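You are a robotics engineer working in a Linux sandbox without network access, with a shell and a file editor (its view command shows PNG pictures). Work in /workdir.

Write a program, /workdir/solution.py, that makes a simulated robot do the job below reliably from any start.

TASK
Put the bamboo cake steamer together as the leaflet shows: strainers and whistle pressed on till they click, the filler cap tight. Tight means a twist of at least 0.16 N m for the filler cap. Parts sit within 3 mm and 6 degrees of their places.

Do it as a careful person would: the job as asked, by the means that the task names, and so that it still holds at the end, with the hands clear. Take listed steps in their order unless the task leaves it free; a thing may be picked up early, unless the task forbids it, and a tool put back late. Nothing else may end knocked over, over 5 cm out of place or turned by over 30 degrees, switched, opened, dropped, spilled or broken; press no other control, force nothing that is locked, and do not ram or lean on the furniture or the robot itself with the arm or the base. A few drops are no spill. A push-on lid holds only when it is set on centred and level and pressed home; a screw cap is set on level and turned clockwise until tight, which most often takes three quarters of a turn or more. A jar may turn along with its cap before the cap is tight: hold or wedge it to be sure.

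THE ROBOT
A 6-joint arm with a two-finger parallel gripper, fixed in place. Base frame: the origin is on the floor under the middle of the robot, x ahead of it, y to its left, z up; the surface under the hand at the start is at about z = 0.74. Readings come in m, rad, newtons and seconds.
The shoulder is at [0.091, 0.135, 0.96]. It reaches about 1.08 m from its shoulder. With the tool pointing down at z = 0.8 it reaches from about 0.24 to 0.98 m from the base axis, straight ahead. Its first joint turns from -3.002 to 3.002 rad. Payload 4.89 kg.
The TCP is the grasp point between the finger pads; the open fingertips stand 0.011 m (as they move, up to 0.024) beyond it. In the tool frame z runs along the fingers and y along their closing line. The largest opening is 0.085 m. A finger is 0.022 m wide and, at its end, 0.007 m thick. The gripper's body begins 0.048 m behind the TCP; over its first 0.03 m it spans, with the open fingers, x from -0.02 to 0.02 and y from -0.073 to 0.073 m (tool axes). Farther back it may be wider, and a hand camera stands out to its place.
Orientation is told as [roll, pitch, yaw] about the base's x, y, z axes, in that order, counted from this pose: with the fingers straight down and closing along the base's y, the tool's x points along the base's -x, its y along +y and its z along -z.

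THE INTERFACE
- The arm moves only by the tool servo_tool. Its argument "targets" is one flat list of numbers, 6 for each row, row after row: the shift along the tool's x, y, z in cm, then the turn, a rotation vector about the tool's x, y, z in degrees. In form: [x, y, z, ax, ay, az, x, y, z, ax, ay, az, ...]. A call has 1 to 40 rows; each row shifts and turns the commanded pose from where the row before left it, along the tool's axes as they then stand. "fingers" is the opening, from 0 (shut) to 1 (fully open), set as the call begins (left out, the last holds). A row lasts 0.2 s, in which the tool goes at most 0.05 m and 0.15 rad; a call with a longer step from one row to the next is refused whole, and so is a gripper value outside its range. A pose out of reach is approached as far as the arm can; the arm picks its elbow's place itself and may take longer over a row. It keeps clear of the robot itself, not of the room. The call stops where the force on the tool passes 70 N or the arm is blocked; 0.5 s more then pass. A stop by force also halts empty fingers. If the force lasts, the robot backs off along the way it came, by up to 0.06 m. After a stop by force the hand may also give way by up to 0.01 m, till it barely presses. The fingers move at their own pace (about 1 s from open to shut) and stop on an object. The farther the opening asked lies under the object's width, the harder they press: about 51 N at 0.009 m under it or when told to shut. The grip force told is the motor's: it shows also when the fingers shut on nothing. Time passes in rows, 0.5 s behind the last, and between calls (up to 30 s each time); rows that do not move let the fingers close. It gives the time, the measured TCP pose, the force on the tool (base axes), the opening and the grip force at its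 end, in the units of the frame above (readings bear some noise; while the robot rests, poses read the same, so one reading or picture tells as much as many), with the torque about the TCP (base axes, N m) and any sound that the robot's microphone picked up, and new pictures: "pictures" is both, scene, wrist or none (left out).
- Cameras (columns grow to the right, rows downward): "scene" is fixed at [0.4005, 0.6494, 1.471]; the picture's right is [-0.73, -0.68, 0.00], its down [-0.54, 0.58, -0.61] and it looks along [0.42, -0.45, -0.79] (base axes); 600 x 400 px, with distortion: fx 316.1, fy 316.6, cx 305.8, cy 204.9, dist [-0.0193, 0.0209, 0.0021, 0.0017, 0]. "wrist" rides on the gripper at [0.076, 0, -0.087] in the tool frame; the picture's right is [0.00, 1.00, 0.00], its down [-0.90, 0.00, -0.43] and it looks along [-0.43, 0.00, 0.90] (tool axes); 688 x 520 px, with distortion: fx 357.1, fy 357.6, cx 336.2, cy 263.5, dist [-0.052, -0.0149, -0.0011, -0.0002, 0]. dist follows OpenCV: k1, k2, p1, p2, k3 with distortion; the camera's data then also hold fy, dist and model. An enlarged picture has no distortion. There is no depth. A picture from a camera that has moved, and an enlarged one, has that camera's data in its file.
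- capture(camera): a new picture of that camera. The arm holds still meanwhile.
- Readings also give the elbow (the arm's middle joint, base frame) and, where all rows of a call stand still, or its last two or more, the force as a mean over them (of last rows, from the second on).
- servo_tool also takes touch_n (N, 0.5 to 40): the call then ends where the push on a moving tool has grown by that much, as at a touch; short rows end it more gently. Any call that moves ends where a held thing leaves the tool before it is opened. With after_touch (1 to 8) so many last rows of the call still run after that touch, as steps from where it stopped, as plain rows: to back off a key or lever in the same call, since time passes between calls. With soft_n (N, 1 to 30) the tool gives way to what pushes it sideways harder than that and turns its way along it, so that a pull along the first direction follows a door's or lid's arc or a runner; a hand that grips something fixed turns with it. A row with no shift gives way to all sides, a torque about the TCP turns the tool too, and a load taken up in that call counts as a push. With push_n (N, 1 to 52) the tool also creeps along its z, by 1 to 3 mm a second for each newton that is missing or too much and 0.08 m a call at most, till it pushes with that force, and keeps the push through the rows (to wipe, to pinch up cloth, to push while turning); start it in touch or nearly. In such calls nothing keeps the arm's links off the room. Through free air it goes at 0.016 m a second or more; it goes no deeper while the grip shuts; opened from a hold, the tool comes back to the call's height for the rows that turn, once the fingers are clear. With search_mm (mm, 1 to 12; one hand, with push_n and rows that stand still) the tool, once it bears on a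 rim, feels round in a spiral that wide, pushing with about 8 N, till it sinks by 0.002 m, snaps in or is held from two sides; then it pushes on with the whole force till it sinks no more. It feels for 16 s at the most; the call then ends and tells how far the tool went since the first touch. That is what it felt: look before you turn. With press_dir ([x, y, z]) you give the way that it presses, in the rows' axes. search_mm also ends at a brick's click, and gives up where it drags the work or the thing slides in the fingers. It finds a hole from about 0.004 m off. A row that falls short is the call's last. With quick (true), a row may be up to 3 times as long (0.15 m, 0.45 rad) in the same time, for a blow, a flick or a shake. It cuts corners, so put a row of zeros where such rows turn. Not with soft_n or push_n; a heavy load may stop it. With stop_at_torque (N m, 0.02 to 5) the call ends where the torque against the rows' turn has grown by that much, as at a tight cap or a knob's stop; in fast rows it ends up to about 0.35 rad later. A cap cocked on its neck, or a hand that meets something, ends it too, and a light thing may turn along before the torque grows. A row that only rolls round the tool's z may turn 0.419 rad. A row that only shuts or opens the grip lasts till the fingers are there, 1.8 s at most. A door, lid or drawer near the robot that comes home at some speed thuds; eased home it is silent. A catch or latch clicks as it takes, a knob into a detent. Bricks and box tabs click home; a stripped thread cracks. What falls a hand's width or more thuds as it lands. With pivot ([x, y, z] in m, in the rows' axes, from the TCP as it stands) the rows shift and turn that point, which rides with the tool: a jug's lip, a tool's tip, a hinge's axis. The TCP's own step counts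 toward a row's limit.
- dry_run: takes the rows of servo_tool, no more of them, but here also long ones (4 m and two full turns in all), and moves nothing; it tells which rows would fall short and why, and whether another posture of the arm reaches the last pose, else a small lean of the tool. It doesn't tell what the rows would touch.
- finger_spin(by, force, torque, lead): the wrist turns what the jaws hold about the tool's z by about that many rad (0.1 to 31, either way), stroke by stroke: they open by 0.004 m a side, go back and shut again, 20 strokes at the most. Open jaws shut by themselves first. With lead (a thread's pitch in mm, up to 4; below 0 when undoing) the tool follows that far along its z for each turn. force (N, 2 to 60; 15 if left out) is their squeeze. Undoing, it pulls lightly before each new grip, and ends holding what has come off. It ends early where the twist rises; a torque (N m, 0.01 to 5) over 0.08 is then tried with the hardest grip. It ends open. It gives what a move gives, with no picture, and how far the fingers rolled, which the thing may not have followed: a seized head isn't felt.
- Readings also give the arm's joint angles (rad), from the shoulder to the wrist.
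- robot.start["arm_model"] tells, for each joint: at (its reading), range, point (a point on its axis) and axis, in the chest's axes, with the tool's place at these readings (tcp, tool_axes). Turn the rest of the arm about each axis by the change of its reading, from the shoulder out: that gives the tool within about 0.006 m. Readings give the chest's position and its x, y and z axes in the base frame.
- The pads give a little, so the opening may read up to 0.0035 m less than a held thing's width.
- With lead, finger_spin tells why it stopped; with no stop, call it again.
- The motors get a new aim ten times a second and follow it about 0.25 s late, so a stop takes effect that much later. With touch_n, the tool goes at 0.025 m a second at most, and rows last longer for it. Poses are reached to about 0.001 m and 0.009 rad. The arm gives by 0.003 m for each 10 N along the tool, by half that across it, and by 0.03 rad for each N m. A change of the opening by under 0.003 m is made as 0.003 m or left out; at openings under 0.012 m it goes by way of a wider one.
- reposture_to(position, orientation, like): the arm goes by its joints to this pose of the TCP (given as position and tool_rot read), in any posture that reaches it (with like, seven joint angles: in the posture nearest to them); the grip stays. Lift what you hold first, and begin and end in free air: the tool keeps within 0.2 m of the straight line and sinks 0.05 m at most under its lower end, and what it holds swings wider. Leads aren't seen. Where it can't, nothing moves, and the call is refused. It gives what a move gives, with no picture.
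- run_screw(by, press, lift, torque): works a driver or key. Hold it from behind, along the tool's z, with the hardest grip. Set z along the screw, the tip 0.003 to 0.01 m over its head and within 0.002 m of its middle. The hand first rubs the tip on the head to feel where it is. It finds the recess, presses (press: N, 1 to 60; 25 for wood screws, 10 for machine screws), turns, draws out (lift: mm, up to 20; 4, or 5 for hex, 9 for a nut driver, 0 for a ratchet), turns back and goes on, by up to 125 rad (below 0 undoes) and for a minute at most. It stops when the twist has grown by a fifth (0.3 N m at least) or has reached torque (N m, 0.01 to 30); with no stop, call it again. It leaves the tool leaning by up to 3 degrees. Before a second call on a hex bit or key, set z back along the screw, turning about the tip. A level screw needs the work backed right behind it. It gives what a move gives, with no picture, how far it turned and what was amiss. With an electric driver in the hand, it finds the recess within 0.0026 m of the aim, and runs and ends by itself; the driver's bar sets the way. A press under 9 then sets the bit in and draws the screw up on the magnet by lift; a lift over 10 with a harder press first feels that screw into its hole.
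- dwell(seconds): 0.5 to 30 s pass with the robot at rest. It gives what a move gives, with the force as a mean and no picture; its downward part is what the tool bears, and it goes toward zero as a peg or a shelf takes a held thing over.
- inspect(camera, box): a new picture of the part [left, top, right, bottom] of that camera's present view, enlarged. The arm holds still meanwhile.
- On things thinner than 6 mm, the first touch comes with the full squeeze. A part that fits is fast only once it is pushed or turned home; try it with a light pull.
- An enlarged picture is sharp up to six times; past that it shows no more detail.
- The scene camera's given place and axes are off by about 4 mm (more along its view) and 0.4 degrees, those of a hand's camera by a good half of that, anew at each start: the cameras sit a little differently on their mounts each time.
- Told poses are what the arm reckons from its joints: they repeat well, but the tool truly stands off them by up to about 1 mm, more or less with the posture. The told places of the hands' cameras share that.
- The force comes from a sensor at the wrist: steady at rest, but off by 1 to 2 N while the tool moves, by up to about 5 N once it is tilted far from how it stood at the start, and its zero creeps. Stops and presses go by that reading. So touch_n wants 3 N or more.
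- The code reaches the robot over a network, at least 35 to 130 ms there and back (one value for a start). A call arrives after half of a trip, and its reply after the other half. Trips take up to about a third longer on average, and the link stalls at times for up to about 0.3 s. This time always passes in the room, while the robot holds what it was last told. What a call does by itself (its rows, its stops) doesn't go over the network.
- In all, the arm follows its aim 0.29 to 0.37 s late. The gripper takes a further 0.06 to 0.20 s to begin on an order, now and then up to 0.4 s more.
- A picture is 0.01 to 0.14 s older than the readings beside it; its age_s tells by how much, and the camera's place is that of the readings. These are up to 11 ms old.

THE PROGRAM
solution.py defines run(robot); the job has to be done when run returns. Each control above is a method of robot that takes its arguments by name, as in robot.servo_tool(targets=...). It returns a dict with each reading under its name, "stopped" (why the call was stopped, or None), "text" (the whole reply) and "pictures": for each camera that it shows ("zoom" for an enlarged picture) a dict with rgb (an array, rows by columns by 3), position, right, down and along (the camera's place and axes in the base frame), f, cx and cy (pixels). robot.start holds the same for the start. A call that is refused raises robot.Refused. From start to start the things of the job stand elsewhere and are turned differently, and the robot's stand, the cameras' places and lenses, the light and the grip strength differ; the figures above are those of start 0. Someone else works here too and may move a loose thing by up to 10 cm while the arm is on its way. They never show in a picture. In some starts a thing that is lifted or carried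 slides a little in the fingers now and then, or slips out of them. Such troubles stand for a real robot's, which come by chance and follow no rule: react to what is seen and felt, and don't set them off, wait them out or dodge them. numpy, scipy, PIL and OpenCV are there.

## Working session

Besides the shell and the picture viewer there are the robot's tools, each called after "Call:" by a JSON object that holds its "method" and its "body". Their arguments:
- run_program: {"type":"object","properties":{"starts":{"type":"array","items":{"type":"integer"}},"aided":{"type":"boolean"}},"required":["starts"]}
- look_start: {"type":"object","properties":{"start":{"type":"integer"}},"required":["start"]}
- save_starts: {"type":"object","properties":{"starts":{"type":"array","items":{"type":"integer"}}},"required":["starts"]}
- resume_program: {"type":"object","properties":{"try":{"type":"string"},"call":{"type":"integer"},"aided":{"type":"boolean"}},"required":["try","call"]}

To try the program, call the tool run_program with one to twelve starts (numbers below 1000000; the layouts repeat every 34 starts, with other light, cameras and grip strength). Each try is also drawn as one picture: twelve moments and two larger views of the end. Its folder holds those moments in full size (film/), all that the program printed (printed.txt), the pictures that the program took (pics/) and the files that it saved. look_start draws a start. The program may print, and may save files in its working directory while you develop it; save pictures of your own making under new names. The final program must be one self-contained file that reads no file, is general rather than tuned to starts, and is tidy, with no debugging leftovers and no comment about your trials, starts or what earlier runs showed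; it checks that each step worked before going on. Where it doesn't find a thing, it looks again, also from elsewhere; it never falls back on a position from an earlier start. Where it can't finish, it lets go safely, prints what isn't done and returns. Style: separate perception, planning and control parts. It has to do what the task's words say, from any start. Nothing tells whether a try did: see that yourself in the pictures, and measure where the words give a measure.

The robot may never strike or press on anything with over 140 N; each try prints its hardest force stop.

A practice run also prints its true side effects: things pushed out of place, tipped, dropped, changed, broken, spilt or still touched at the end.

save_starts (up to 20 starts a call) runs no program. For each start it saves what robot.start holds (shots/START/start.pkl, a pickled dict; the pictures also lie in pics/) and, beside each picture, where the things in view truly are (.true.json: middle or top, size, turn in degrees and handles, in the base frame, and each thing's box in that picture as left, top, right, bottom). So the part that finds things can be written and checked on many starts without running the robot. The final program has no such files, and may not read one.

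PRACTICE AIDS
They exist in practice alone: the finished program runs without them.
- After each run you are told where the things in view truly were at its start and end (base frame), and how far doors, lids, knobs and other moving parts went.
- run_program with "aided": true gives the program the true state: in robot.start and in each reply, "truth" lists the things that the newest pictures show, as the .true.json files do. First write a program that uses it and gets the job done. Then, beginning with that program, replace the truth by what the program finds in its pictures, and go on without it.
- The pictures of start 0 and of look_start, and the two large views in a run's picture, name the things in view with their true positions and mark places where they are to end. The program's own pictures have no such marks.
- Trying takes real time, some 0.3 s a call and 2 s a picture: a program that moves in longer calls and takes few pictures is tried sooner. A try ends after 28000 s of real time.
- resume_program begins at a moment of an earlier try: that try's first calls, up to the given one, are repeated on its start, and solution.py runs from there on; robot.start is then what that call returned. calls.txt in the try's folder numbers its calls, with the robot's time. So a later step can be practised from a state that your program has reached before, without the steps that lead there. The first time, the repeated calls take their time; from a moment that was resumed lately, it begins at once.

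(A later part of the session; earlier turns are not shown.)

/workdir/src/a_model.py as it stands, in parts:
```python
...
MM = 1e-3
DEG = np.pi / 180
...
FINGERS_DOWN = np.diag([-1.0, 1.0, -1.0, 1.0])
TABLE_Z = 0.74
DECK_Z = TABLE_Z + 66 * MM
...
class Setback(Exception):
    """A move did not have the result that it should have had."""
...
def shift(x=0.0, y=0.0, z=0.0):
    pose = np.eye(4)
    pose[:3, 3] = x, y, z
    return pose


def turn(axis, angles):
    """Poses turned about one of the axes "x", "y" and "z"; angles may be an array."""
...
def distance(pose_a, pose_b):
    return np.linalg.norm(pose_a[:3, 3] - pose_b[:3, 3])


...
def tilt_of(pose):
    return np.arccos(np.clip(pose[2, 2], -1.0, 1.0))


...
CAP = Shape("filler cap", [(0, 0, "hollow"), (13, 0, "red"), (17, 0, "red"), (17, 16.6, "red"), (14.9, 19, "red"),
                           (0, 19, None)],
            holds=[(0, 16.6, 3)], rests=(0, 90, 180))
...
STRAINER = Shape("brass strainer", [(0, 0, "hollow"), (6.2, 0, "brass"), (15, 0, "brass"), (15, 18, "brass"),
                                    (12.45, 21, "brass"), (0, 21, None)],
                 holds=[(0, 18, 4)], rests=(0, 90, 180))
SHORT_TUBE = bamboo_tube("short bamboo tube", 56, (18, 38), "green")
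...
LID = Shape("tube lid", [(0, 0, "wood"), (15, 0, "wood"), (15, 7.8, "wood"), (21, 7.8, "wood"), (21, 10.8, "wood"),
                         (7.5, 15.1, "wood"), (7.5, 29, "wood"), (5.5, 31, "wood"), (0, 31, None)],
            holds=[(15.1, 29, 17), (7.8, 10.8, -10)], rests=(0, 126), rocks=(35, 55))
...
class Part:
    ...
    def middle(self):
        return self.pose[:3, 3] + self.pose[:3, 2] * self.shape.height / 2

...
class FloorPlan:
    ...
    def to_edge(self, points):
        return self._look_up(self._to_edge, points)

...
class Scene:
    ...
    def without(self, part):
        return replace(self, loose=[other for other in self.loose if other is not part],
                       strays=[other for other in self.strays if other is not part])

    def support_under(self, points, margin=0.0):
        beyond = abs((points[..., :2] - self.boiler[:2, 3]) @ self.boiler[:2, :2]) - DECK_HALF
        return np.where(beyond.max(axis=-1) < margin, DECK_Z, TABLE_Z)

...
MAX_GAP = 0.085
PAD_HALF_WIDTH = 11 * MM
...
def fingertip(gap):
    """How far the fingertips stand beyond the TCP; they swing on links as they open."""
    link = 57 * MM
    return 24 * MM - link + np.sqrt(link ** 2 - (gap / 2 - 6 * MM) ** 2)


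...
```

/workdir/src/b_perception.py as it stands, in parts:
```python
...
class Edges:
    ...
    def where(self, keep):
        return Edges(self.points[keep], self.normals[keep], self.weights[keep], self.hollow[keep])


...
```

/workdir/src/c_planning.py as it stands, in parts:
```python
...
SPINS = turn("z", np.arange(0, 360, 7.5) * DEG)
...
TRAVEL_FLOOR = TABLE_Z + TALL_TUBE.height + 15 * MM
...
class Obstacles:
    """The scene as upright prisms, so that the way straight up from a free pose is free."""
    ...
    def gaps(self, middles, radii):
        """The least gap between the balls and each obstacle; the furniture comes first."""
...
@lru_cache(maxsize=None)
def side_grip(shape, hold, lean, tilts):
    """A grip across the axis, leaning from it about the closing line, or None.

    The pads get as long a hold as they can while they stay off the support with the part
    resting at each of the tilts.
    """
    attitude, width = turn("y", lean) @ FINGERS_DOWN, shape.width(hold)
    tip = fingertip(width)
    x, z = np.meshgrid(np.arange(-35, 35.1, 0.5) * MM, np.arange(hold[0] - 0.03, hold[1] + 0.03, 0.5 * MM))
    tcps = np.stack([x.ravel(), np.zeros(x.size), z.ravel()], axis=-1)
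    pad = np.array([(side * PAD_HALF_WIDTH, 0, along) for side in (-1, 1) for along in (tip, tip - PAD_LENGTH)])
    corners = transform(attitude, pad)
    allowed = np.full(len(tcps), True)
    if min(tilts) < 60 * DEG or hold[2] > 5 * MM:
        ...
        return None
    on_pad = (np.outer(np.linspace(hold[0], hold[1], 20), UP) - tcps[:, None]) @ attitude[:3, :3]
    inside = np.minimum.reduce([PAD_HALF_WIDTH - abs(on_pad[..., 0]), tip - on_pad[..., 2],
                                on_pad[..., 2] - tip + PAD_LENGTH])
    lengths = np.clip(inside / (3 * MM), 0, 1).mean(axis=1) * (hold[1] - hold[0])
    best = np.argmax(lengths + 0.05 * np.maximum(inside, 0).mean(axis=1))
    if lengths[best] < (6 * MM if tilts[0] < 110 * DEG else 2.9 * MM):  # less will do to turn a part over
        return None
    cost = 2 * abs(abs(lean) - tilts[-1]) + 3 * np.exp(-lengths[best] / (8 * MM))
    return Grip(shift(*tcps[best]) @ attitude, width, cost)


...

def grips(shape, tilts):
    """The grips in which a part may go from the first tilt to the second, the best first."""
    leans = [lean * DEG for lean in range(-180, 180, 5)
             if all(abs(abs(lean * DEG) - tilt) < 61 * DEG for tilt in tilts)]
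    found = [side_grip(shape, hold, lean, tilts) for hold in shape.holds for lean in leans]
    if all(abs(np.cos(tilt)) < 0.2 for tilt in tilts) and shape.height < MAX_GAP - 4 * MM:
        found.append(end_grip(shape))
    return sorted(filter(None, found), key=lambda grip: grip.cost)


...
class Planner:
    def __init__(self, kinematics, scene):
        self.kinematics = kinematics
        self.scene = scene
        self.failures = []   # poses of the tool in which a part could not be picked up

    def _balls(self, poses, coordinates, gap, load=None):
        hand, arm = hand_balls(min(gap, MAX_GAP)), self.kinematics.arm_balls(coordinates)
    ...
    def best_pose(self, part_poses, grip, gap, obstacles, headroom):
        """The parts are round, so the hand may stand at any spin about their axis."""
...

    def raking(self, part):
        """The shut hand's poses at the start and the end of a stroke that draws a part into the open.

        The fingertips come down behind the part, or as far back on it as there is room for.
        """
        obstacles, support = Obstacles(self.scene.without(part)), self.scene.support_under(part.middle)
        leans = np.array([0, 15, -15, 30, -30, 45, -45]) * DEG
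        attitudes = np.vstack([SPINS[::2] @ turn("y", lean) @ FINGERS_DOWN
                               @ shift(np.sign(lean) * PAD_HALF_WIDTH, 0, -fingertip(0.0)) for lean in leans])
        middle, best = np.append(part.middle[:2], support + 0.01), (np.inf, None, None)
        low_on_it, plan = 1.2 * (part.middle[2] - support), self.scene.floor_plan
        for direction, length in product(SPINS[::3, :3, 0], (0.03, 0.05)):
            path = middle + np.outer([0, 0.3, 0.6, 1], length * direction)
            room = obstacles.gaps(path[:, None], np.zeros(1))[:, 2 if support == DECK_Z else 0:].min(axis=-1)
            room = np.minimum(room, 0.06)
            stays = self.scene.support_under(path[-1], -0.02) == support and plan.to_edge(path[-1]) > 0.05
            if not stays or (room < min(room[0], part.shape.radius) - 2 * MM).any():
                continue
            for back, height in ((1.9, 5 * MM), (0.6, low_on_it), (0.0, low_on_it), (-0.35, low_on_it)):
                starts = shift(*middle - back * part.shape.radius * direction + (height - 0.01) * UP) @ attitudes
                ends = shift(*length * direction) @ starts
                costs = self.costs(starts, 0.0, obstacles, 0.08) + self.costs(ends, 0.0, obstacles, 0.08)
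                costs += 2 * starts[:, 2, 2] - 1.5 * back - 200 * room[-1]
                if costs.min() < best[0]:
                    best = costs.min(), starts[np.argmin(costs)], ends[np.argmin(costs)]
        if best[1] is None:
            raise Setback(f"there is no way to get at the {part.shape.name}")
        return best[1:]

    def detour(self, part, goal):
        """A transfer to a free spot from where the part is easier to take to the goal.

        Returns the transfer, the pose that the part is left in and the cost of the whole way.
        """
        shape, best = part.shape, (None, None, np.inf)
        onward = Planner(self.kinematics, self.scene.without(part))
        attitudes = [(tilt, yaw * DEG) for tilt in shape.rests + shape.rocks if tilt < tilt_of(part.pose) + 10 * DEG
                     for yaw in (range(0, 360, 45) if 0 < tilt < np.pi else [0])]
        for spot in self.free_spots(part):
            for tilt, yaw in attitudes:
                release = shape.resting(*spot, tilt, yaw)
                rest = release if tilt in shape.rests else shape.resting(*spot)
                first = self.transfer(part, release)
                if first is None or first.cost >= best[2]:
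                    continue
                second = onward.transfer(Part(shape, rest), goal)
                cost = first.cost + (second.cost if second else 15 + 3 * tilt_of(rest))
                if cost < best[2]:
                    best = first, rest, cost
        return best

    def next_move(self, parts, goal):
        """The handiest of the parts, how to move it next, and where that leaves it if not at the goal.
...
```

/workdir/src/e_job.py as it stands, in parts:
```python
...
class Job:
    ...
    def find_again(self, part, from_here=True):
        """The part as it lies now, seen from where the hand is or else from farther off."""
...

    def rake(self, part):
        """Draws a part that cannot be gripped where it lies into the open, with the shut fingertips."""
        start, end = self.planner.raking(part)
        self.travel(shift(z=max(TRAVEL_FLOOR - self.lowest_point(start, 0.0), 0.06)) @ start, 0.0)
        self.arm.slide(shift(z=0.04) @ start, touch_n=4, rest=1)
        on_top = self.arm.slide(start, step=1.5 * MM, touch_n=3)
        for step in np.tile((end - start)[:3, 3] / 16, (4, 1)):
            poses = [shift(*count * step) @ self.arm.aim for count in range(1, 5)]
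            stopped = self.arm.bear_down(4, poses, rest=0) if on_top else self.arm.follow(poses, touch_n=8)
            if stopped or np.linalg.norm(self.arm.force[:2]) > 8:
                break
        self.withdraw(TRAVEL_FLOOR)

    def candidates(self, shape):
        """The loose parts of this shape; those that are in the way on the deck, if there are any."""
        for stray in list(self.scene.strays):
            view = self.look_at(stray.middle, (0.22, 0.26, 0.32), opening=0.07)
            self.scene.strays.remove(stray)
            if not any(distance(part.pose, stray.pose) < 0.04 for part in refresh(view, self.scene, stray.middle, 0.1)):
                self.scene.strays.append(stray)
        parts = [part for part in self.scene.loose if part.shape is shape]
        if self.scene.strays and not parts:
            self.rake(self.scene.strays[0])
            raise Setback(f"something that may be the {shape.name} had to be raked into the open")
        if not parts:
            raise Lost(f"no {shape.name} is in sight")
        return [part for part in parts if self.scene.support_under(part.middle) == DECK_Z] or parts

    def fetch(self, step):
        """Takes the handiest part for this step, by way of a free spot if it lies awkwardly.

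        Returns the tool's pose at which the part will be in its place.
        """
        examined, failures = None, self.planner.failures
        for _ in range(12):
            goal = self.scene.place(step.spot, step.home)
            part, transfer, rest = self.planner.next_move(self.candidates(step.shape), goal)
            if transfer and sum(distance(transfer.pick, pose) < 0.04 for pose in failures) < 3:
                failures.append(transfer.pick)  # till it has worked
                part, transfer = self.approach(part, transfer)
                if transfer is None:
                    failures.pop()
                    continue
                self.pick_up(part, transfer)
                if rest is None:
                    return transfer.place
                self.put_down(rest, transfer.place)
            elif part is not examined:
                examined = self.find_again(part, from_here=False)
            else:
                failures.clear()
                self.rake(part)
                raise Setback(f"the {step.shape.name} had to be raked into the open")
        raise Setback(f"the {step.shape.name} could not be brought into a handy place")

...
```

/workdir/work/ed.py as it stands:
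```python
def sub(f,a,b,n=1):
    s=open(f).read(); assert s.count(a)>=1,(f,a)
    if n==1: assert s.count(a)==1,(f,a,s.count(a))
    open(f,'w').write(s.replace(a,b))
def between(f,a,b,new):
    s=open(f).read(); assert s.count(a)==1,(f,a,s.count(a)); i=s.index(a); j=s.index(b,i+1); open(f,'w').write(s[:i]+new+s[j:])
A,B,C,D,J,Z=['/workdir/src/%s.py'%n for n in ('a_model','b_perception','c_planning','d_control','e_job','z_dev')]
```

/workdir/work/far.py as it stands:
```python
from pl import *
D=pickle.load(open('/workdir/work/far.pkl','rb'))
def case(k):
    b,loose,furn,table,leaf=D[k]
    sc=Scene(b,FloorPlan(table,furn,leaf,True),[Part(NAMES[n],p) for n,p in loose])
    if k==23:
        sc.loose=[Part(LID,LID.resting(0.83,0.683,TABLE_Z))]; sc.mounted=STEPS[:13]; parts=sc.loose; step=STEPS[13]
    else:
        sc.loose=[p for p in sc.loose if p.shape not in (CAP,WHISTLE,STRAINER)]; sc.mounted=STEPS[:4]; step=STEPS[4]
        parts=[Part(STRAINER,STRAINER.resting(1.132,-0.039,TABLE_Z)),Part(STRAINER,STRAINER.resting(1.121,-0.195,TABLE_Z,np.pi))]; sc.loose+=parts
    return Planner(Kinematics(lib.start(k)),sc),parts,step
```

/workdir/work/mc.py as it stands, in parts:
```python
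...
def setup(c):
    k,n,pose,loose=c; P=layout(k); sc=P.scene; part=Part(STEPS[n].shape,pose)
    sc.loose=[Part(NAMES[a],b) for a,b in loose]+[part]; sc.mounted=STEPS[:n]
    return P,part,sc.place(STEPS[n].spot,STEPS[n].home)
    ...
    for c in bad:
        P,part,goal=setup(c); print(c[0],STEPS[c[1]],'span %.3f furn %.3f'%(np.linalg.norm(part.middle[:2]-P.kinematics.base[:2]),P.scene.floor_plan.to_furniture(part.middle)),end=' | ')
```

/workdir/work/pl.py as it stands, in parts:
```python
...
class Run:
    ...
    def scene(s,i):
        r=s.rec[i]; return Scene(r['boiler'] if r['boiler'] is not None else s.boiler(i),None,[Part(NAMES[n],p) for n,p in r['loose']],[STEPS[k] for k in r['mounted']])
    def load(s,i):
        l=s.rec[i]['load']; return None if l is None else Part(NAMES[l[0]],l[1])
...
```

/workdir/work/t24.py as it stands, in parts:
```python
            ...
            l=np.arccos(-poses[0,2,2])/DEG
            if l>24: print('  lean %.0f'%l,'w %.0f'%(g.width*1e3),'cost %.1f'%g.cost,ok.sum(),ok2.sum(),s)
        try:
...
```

```bash
cd /workdir/work && python3 - <<'E'
from ed import *
sub(C,'''        self.failures = []   # poses of the tool in which a part could not be picked up
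''','''        self.failures = []   # poses of the tool in which a part could not be picked up
        self.raked = []      # where the fingertips have begun to rake
''')
between(C,'    def raking(self, part):','    def detour(self, part, goal):','''    def can_grip(self, part, obstacles):
        tilt = round(tilt_of(part.pose), 2)
        picks = (self.best_pose([part.pose], grip.pose, grip.width + 11 * MM, obstacles, TRAVEL_FLOOR - TABLE_Z)
                 for grip in grips(part.shape, (tilt, tilt)))
        return any(np.isfinite(cost) for _, cost in picks)

    def ways_out(self, part, obstacles):
        """Short, free ways along which a part may be pushed, as (direction, length, cost of the place it gets to)."""
        support = self.scene.support_under(part.middle)
        for direction, length in product(SPINS[::3, :3, 0], (0.03, 0.05, 0.08)):
            path = np.append(part.middle[:2], support + 0.01) + np.outer(np.linspace(0, length, 5), direction)
            room = obstacles.gaps(path[:, None], np.zeros(1))[:, 2 if support == DECK_Z else 0:].min(axis=-1)
            room = np.minimum(room, 0.06)
            stays = (self.scene.support_under(path[-1], -0.02) == support
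                     and self.scene.floor_plan.to_edge(path[-1]) > 0.05)
            if stays and (room >= min(room[0], part.shape.radius) - 2 * MM).all():
                handy = self.can_grip(Part(part.shape, shift(*(length - 0.01) * direction) @ part.pose), obstacles)
                span = np.linalg.norm(path[-1, :2] - self.kinematics.base[:2])
                yield direction, length, 10 * (not handy) - 200 * room[-1] + 20 * length + 150 * max(span - 0.95, 0)

    def raking(self, parts):
        """The shut hand's poses at the start and the end of a stroke that draws one of the parts into the open.

        The fingertips come down behind the part, or as far back on it as there is room for.
        """
        leans = np.outer([1, -1], [0, 15, 30, 35, 40, 45]).ravel() * DEG
        attitudes = np.vstack([SPINS[::2] @ turn("y", lean) @ FINGERS_DOWN
                               @ shift(np.sign(lean) * PAD_HALF_WIDTH, 0, -fingertip(0.0)) for lean in np.unique(leans)])
        best = (np.inf, None, None, None)
        for part in parts:
            obstacles, support = Obstacles(self.scene.without(part)), self.scene.support_under(part.middle)
            low_on_it = 1.2 * (part.middle[2] - support)
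            holds = ((1.9, 5 * MM, 0), (1.2, 5 * MM, 2), (0.6, low_on_it, 8), (-0.2, low_on_it, 16))
            for (direction, length, way_cost), (back, height, cost) in product(self.ways_out(part, obstacles), holds):
                tip = np.append(part.middle[:2], support + height) - back * part.shape.radius * direction
                cost += way_cost + 8 * sum(np.linalg.norm(tip - earlier) < 0.01 for earlier in self.raked)
                if cost < best[0]:
                    starts = shift(*tip) @ attitudes
                    costs = cost + 2 + 2 * starts[:, 2, 2]
                    for share in (0.0, 1.0, 0.5):
                        free = np.isfinite(costs)
                        costs[free] += self.costs(shift(*share * length * direction) @ starts[free], 0.0, obstacles, 0.08)
                    if costs.min() < best[0]:
                        best = costs.min(), tip, starts[np.argmin(costs)], length * direction
        _, tip, start, way = best
        if start is None:
            raise Setback(f"there is no way to get at the {parts[0].shape.name}")
        self.raked.append(tip)
        return start, shift(*way) @ start

''')
sub(J,'''    def rake(self, part):
        """Draws a part that cannot be gripped where it lies into the open, with the shut fingertips."""
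        start, end = self.planner.raking(part)
''','''    def rake(self, parts):
        """Draws one of the parts, which cannot be gripped where they lie, into the open with the shut fingertips."""
        start, end = self.planner.raking(parts)
''')
sub(J,"self.rake(self.scene.strays[0])","self.rake(self.scene.strays[:1])")
sub(J,'''        examined, failures = None, self.planner.failures
''','''        examined, failures = [], self.planner.failures
''')
sub(J,'''            part, transfer, rest = self.planner.next_move(self.candidates(step.shape), goal)
            if transfer and''','''            parts = self.candidates(step.shape)
            part, transfer, rest = self.planner.next_move(parts, goal)
            awkward = [part] if transfer else parts
            unseen = [part for part in awkward if all(distance(part.pose, pose) > 0.03 for pose in examined)]
            if transfer and''')
sub(J,'''            elif part is not examined:
                examined = self.find_again(part, from_here=False)
            else:
                failures.clear()
                self.rake(part)
''','''            elif unseen:
                examined.append(self.find_again(unseen[0], from_here=False).pose)
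            else:
                failures.clear()
                self.rake(awkward)
''')
E
cat > t27.py <<'E'
from mc import *
import far
def show(tag,P,parts):
    t=time.time(); part=parts[0]; span=lambda m:np.linalg.norm(m[:2]-P.kinematics.base[:2])
    try:
        a,b=P.raking(parts); tip=P.raked[-1]; way=(b-a)[:3,3]; ob=Obstacles(P.scene.without(part))
        end=Part(part.shape,shift(*way*(1-0.01/np.linalg.norm(way)))@part.pose)
        print(tag,part.shape.name[:14],'span %.3f->%.3f'%(span(part.middle),span(end.middle)),'back %.1f'%(-(tip-part.middle)[:2]@way[:2]/np.linalg.norm(way)/part.shape.radius),'len %.2f'%np.linalg.norm(way),'lean %.0f'%(np.arccos(-a[2,2])/DEG),'handy' if P.can_grip(end,ob) else 'NOT','%.1fs'%(time.time()-t))
    except Setback as e: print(tag,part.shape.name[:14],'span %.3f'%span(part.middle),'NO WAY')
P,parts,_=far.case(23)
for _ in range(3): show('193',P,parts)
for c in pickle.load(open('bad.pkl','rb')):
    P,part,goal=setup(c)
    if np.linalg.norm(part.middle[:2]-P.kinematics.base[:2])<1.062: show(c[0],P,[part])
E
export OMP_NUM_THREADS=1 OPENBLAS_NUM_THREADS=1; time timeout 500 python3 t27.py
```

```text
193 tube lid span 1.029 NO WAY
193 tube lid span 1.029 NO WAY
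193 tube lid span 1.029 NO WAY
1 brass strainer span 1.061 NO WAY
1 brass strainer span 1.019->1.001 back -0.2 len 0.05 lean 30 handy 0.7s
1 tube lid span 1.012->0.960 back -0.2 len 0.08 lean 30 handy 0.9s
3 steam whistle span 0.863->0.894 back 1.9 len 0.05 lean 0 handy 2.3s
7 short bamboo t span 1.048->0.982 back -0.2 len 0.08 lean 40 handy 0.8s
7 short bamboo t span 1.048->0.993 back -0.2 len 0.08 lean 40 handy 0.5s
8 brass strainer span 1.054->0.985 back -0.2 len 0.08 lean 40 handy 0.5s
11 short bamboo t span 1.052->0.984 back -0.2 len 0.08 lean 45 handy 0.5s
11 short bamboo t span 1.053->0.985 back -0.2 len 0.08 lean 45 handy 0.4s
13 short bamboo t span 1.056->0.991 back -0.2 len 0.08 lean 40 handy 0.5s
14 brass strainer span 1.052->1.034 back -0.2 len 0.03 lean 40 NOT 0.3s
14 brass strainer span 1.043 NO WAY
14 brass strainer span 1.037->0.967 back -0.2 len 0.08 lean 35 handy 0.3s
14 short bamboo t span 1.055->0.990 back -0.2 len 0.08 lean 40 handy 0.4s
15 filler cap span 1.057 NO WAY
17 filler cap span 1.047->1.008 back -0.2 len 0.05 lean 45 handy 0.3s
18 filler cap span 1.062 NO WAY
18 filler cap span 1.049->1.015 back -0.2 len 0.08 lean 40 handy 0.7s
22 brass strainer span 1.048 NO WAY
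22 brass strainer span 1.040->0.982 back -0.2 len 0.08 lean 35 handy 0.3s
22 tall bamboo tu span 1.057->0.987 back -0.2 len 0.08 lean 40 handy 0.6s
22 tall bamboo tu span 1.058->0.992 back -0.2 len 0.08 lean 45 handy 0.2s
22 tall bamboo tu span 1.059->0.994 back -0.2 len 0.08 lean 45 handy 0.3s
23 short bamboo t span 1.054->0.988 back -0.2 len 0.08 lean 40 handy 0.2s
23 short bamboo t span 1.050->0.980 back -0.2 len 0.08 lean 40 handy 0.4s
24 brass strainer span 1.051 NO WAY
24 brass strainer span 1.031->1.008 back 0.6 len 0.05 lean 35 handy 0.5s
24 brass strainer span 1.054 NO WAY
24 brass strainer span 1.048 NO WAY
24 brass strainer span 1.053 NO WAY
24 tube lid span 1.016 NO WAY
24 tube lid span 1.049 NO WAY
25 short bamboo t span 1.058->0.988 back -0.2 len 0.08 lean 40 handy 0.3s
27 brass strainer span 1.008 NO WAY
29 filler cap span 1.045 NO WAY
29 filler cap span 1.041 NO WAY
29 brass strainer span 0.794->0.793 back 0.6 len 0.08 lean 0 handy 0.9s
30 filler cap span 0.977 NO WAY
32 steam whistle span 0.962->0.938 back 1.9 len 0.05 lean 30 handy 1.6s
32 steam whistle span 0.955->0.957 back 1.9 len 0.03 lean 15 handy 2.5s
32 short bamboo t span 1.041->1.012 back 0.6 len 0.08 lean 40 handy 0.3s
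32 short bamboo t span 1.049->0.987 back -0.2 len 0.08 lean 40 handy 0.5s
33 steam whistle span 0.723->0.735 back 1.9 len 0.03 lean 30 handy 1.8s
real	0m29.784s
user	0m28.601s
sys	0m0.494s
```

```bash
cd /workdir/work && python3 - <<'E'
from ed import *
sub(C,'''def side_grip(shape, hold, lean, tilts):
    """A grip across the axis, leaning from it about the closing line, or None.

    The pads get as long a hold as they can while they stay off the support with the part
    resting at each of the tilts.
    """''','''def side_grip(shape, hold, lean, tilts, shallow=False):
    """A grip across the axis, leaning from it about the closing line, or None.

    The pads get as long a hold as they can while they stay off the support with the part
    resting at each of the tilts. A shallow grip gives up some of that hold for reach.
    """''')
sub(C,'''    cost = 2 * abs(abs(lean) - tilts[-1])''','''    if shallow:
        depths = tcps @ (attitude[:3, 2] * (1, 0, 0.5))
        best = np.argmin(np.where(lengths >= min(0.6 * lengths[best], 7 * MM), depths, np.inf))
    cost = 2 * abs(abs(lean) - tilts[-1])''')
sub(C,"def grips(shape, tilts):","def grips(shape, tilts, shallow=False):")
sub(C,"side_grip(shape, hold, lean, tilts) for hold","side_grip(shape, hold, lean, tilts, shallow) for hold")
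E
cat > t28.py <<'E'
from mc import *
import far,collections
def test(P,part,shallow,step=5):
    ob=Obstacles(P.scene.without(part)); t=round(tilt_of(part.pose),2)
    G=grips(part.shape,(t,t),shallow) if step==5 else [g for h in part.shape.holds for l in np.arange(-60,61,step) if (g:=side_grip(part.shape,h,l*DEG,(t,t),shallow))]
    return any(np.isfinite(P.best_pose([part.pose],g.pose,min(g.width+11*MM,MAX_GAP),ob,TRAVEL_FLOOR-TABLE_Z)[1]) for g in G)
for s in (STRAINER,CAP,LID,SHORT_TUBE):
    a,b=(side_grip(s,s.holds[0],40*DEG,(0.,0.),x) for x in (False,True)); print(s.name,a.pose[:3,3],b.pose[:3,3],round(a.cost,1),round(b.cost,1))
P,parts,_=far.case(23); print('193',test(P,parts[0],False,2.5),test(P,parts[0],True),test(P,parts[0],True,2.5))
n=collections.Counter(); left=[]
for c in pickle.load(open('bad.pkl','rb')):
    P,part,goal=setup(c); sp=np.linalg.norm(part.middle[:2]-P.kinematics.base[:2]); near=sp<1.062
    r=test(P,part,False,2.5),test(P,part,True),test(P,part,True,2.5)
    n[near,'all']+=1
    for k,x in zip(('fine','shallow','both'),r): n[near,k]+=x
    if near and not r[2]: left.append('%d %s %.3f'%(c[0],part.shape.name[:10],sp))
print(sorted(n.items())); print(left)
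E
export OMP_NUM_THREADS=1 OPENBLAS_NUM_THREADS=1; time timeout 500 python3 t28.py
```

```text
brass strainer [0.007 0.    0.029] [0.0125 0.     0.029 ] 2.1 2.6
filler cap [0.0065 0.     0.028 ] [0.012 0.    0.028] 2.2 2.7
tube lid [0.007  0.     0.0426] [0.012  0.     0.0426] 2.3 2.9
short bamboo tube [0.003 0.    0.043] [0.016  0.     0.0625] 1.5 2.6
193 True True True
[((np.False_, 'all'), 70), ((np.False_, 'both'), 12), ((np.False_, 'fine'), 0), ((np.False_, 'shallow'), 7), ((np.True_, 'all'), 43), ((np.True_, 'both'), 19), ((np.True_, 'fine'), 2), ((np.True_, 'shallow'), 22)]
['1 brass stra 1.061', '1 brass stra 1.019', '3 steam whis 0.863', '14 brass stra 1.052', '14 brass stra 1.043', '14 brass stra 1.037', '15 filler cap 1.057', '18 filler cap 1.062', '18 filler cap 1.049', '22 brass stra 1.048', '22 brass stra 1.040', '24 brass stra 1.051', '24 brass stra 1.031', '24 brass stra 1.054', '24 brass stra 1.048', '24 brass stra 1.053', '24 tube lid 1.016', '24 tube lid 1.049', '27 brass stra 1.008', '29 filler cap 1.045', '29 filler cap 1.041', '30 filler cap 0.977', '32 steam whis 0.962', '32 steam whis 0.955']
real	0m9.003s
user	0m7.988s
sys	0m0.887s
```

```bash
cd /workdir; ls; wc -l src/*.py solution.py; diff -r src keep/src_017 | head -300
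```

```text
build.sh
keep
pics
runs
shots
solution.py
src
src_012
start0
work
   291 src/a_model.py
   687 src/b_perception.py
   487 src/c_planning.py
   104 src/d_control.py
   426 src/e_job.py
   131 src/z_dev.py
  1967 solution.py
  4093 total
diff -r src/c_planning.py keep/src_017/c_planning.py
157c157
< def side_grip(shape, hold, lean, tilts, shallow=False):
---
> def side_grip(shape, hold, lean, tilts):
161c161
<     resting at each of the tilts. A shallow grip gives up some of that hold for reach.
---
>     resting at each of the tilts.
185,187d184
<     if shallow:
<         depths = tcps @ (attitude[:3, 2] * (1, 0, 0.5))
<         best = np.argmin(np.where(lengths >= min(0.6 * lengths[best], 7 * MM), depths, np.inf))
198c195
< def grips(shape, tilts, shallow=False):
---
> def grips(shape, tilts):
202c199
<     found = [side_grip(shape, hold, lean, tilts, shallow) for hold in shape.holds for lean in leans]
---
>     found = [side_grip(shape, hold, lean, tilts) for hold in shape.holds for lean in leans]
220d216
<         self.raked = []      # where the fingertips have begun to rake
326,347c322,323
<     def can_grip(self, part, obstacles):
<         tilt = round(tilt_of(part.pose), 2)
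<         picks = (self.best_pose([part.pose], grip.pose, grip.width + 11 * MM, obstacles, TRAVEL_FLOOR - TABLE_Z)
<                  for grip in grips(part.shape, (tilt, tilt)))
<         return any(np.isfinite(cost) for _, cost in picks)
< 
<     def ways_out(self, part, obstacles):
<         """Short, free ways along which a part may be pushed, as (direction, length, cost of the place it gets to)."""
<         support = self.scene.support_under(part.middle)
<         for direction, length in product(SPINS[::3, :3, 0], (0.03, 0.05, 0.08)):
<             path = np.append(part.middle[:2], support + 0.01) + np.outer(np.linspace(0, length, 5), direction)
<             room = obstacles.gaps(path[:, None], np.zeros(1))[:, 2 if support == DECK_Z else 0:].min(axis=-1)
<             room = np.minimum(room, 0.06)
<             stays = (self.scene.support_under(path[-1], -0.02) == support
<                      and self.scene.floor_plan.to_edge(path[-1]) > 0.05)
<             if stays and (room >= min(room[0], part.shape.radius) - 2 * MM).all():
<                 handy = self.can_grip(Part(part.shape, shift(*(length - 0.01) * direction) @ part.pose), obstacles)
<                 span = np.linalg.norm(path[-1, :2] - self.kinematics.base[:2])
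<                 yield direction, length, 10 * (not handy) - 200 * room[-1] + 20 * length + 150 * max(span - 0.95, 0)
< 
<     def raking(self, parts):
<         """The shut hand's poses at the start and the end of a stroke that draws one of the parts into the open.
---
>     def raking(self, part):
>         """The shut hand's poses at the start and the end of a stroke that draws a part into the open.
351c327,328
<         leans = np.outer([1, -1], [0, 15, 30, 35, 40, 45]).ravel() * DEG
---
>         obstacles, support = Obstacles(self.scene.without(part)), self.scene.support_under(part.middle)
>         leans = np.array([0, 15, -15, 30, -30, 45, -45]) * DEG
353,374c330,349
<                                @ shift(np.sign(lean) * PAD_HALF_WIDTH, 0, -fingertip(0.0)) for lean in np.unique(leans)])
<         best = (np.inf, None, None, None)
<         for part in parts:
<             obstacles, support = Obstacles(self.scene.without(part)), self.scene.support_under(part.middle)
<             low_on_it = 1.2 * (part.middle[2] - support)
<             holds = ((1.9, 5 * MM, 0), (1.2, 5 * MM, 2), (0.6, low_on_it, 8), (-0.2, low_on_it, 16))
<             for (direction, length, way_cost), (back, height, cost) in product(self.ways_out(part, obstacles), holds):
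<                 tip = np.append(part.middle[:2], support + height) - back * part.shape.radius * direction
<                 cost += way_cost + 8 * sum(np.linalg.norm(tip - earlier) < 0.01 for earlier in self.raked)
<                 if cost < best[0]:
<                     starts = shift(*tip) @ attitudes
<                     costs = cost + 2 + 2 * starts[:, 2, 2]
<                     for share in (0.0, 1.0, 0.5):
<                         free = np.isfinite(costs)
<                         costs[free] += self.costs(shift(*share * length * direction) @ starts[free], 0.0, obstacles, 0.08)
<                     if costs.min() < best[0]:
<                         best = costs.min(), tip, starts[np.argmin(costs)], length * direction
<         _, tip, start, way = best
<         if start is None:
<             raise Setback(f"there is no way to get at the {parts[0].shape.name}")
<         self.raked.append(tip)
<         return start, shift(*way) @ start
---
>                                @ shift(np.sign(lean) * PAD_HALF_WIDTH, 0, -fingertip(0.0)) for lean in leans])
>         middle, best = np.append(part.middle[:2], support + 0.01), (np.inf, None, None)
>         low_on_it, plan = 1.2 * (part.middle[2] - support), self.scene.floor_plan
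>         for direction, length in product(SPINS[::3, :3, 0], (0.03, 0.05)):
>             path = middle + np.outer([0, 0.3, 0.6, 1], length * direction)
>             room = obstacles.gaps(path[:, None], np.zeros(1))[:, 2 if support == DECK_Z else 0:].min(axis=-1)
>             room = np.minimum(room, 0.06)
>             stays = self.scene.support_under(path[-1], -0.02) == support and plan.to_edge(path[-1]) > 0.05
>             if not stays or (room < min(room[0], part.shape.radius) - 2 * MM).any():
>                 continue
>             for back, height in ((1.9, 5 * MM), (0.6, low_on_it), (0.0, low_on_it), (-0.35, low_on_it)):
>                 starts = shift(*middle - back * part.shape.radius * direction + (height - 0.01) * UP) @ attitudes
>                 ends = shift(*length * direction) @ starts
>                 costs = self.costs(starts, 0.0, obstacles, 0.08) + self.costs(ends, 0.0, obstacles, 0.08)
>                 costs += 2 * starts[:, 2, 2] - 1.5 * back - 200 * room[-1]
>                 if costs.min() < best[0]:
>                     best = costs.min(), starts[np.argmin(costs)], ends[np.argmin(costs)]
>         if best[1] is None:
>             raise Setback(f"there is no way to get at the {part.shape.name}")
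>         return best[1:]
diff -r src/e_job.py keep/src_017/e_job.py
204,206c204,206
<     def rake(self, parts):
<         """Draws one of the parts, which cannot be gripped where they lie, into the open with the shut fingertips."""
<         start, end = self.planner.raking(parts)
---
>     def rake(self, part):
>         """Draws a part that cannot be gripped where it lies into the open, with the shut fingertips."""
>         start, end = self.planner.raking(part)
226c226
<             self.rake(self.scene.strays[:1])
---
>             self.rake(self.scene.strays[0])
237c237
<         examined, failures = [], self.planner.failures
---
>         examined, failures = None, self.planner.failures
240,243c240
<             parts = self.candidates(step.shape)
<             part, transfer, rest = self.planner.next_move(parts, goal)
<             awkward = [part] if transfer else parts
<             unseen = [part for part in awkward if all(distance(part.pose, pose) > 0.03 for pose in examined)]
---
>             part, transfer, rest = self.planner.next_move(self.candidates(step.shape), goal)
254,255c251,252
<             elif unseen:
<                 examined.append(self.find_again(unseen[0], from_here=False).pose)
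---
>             elif part is not examined:
>                 examined = self.find_again(part, from_here=False)
258c255
<                 self.rake(awkward)
---
>                 self.rake(part)
```

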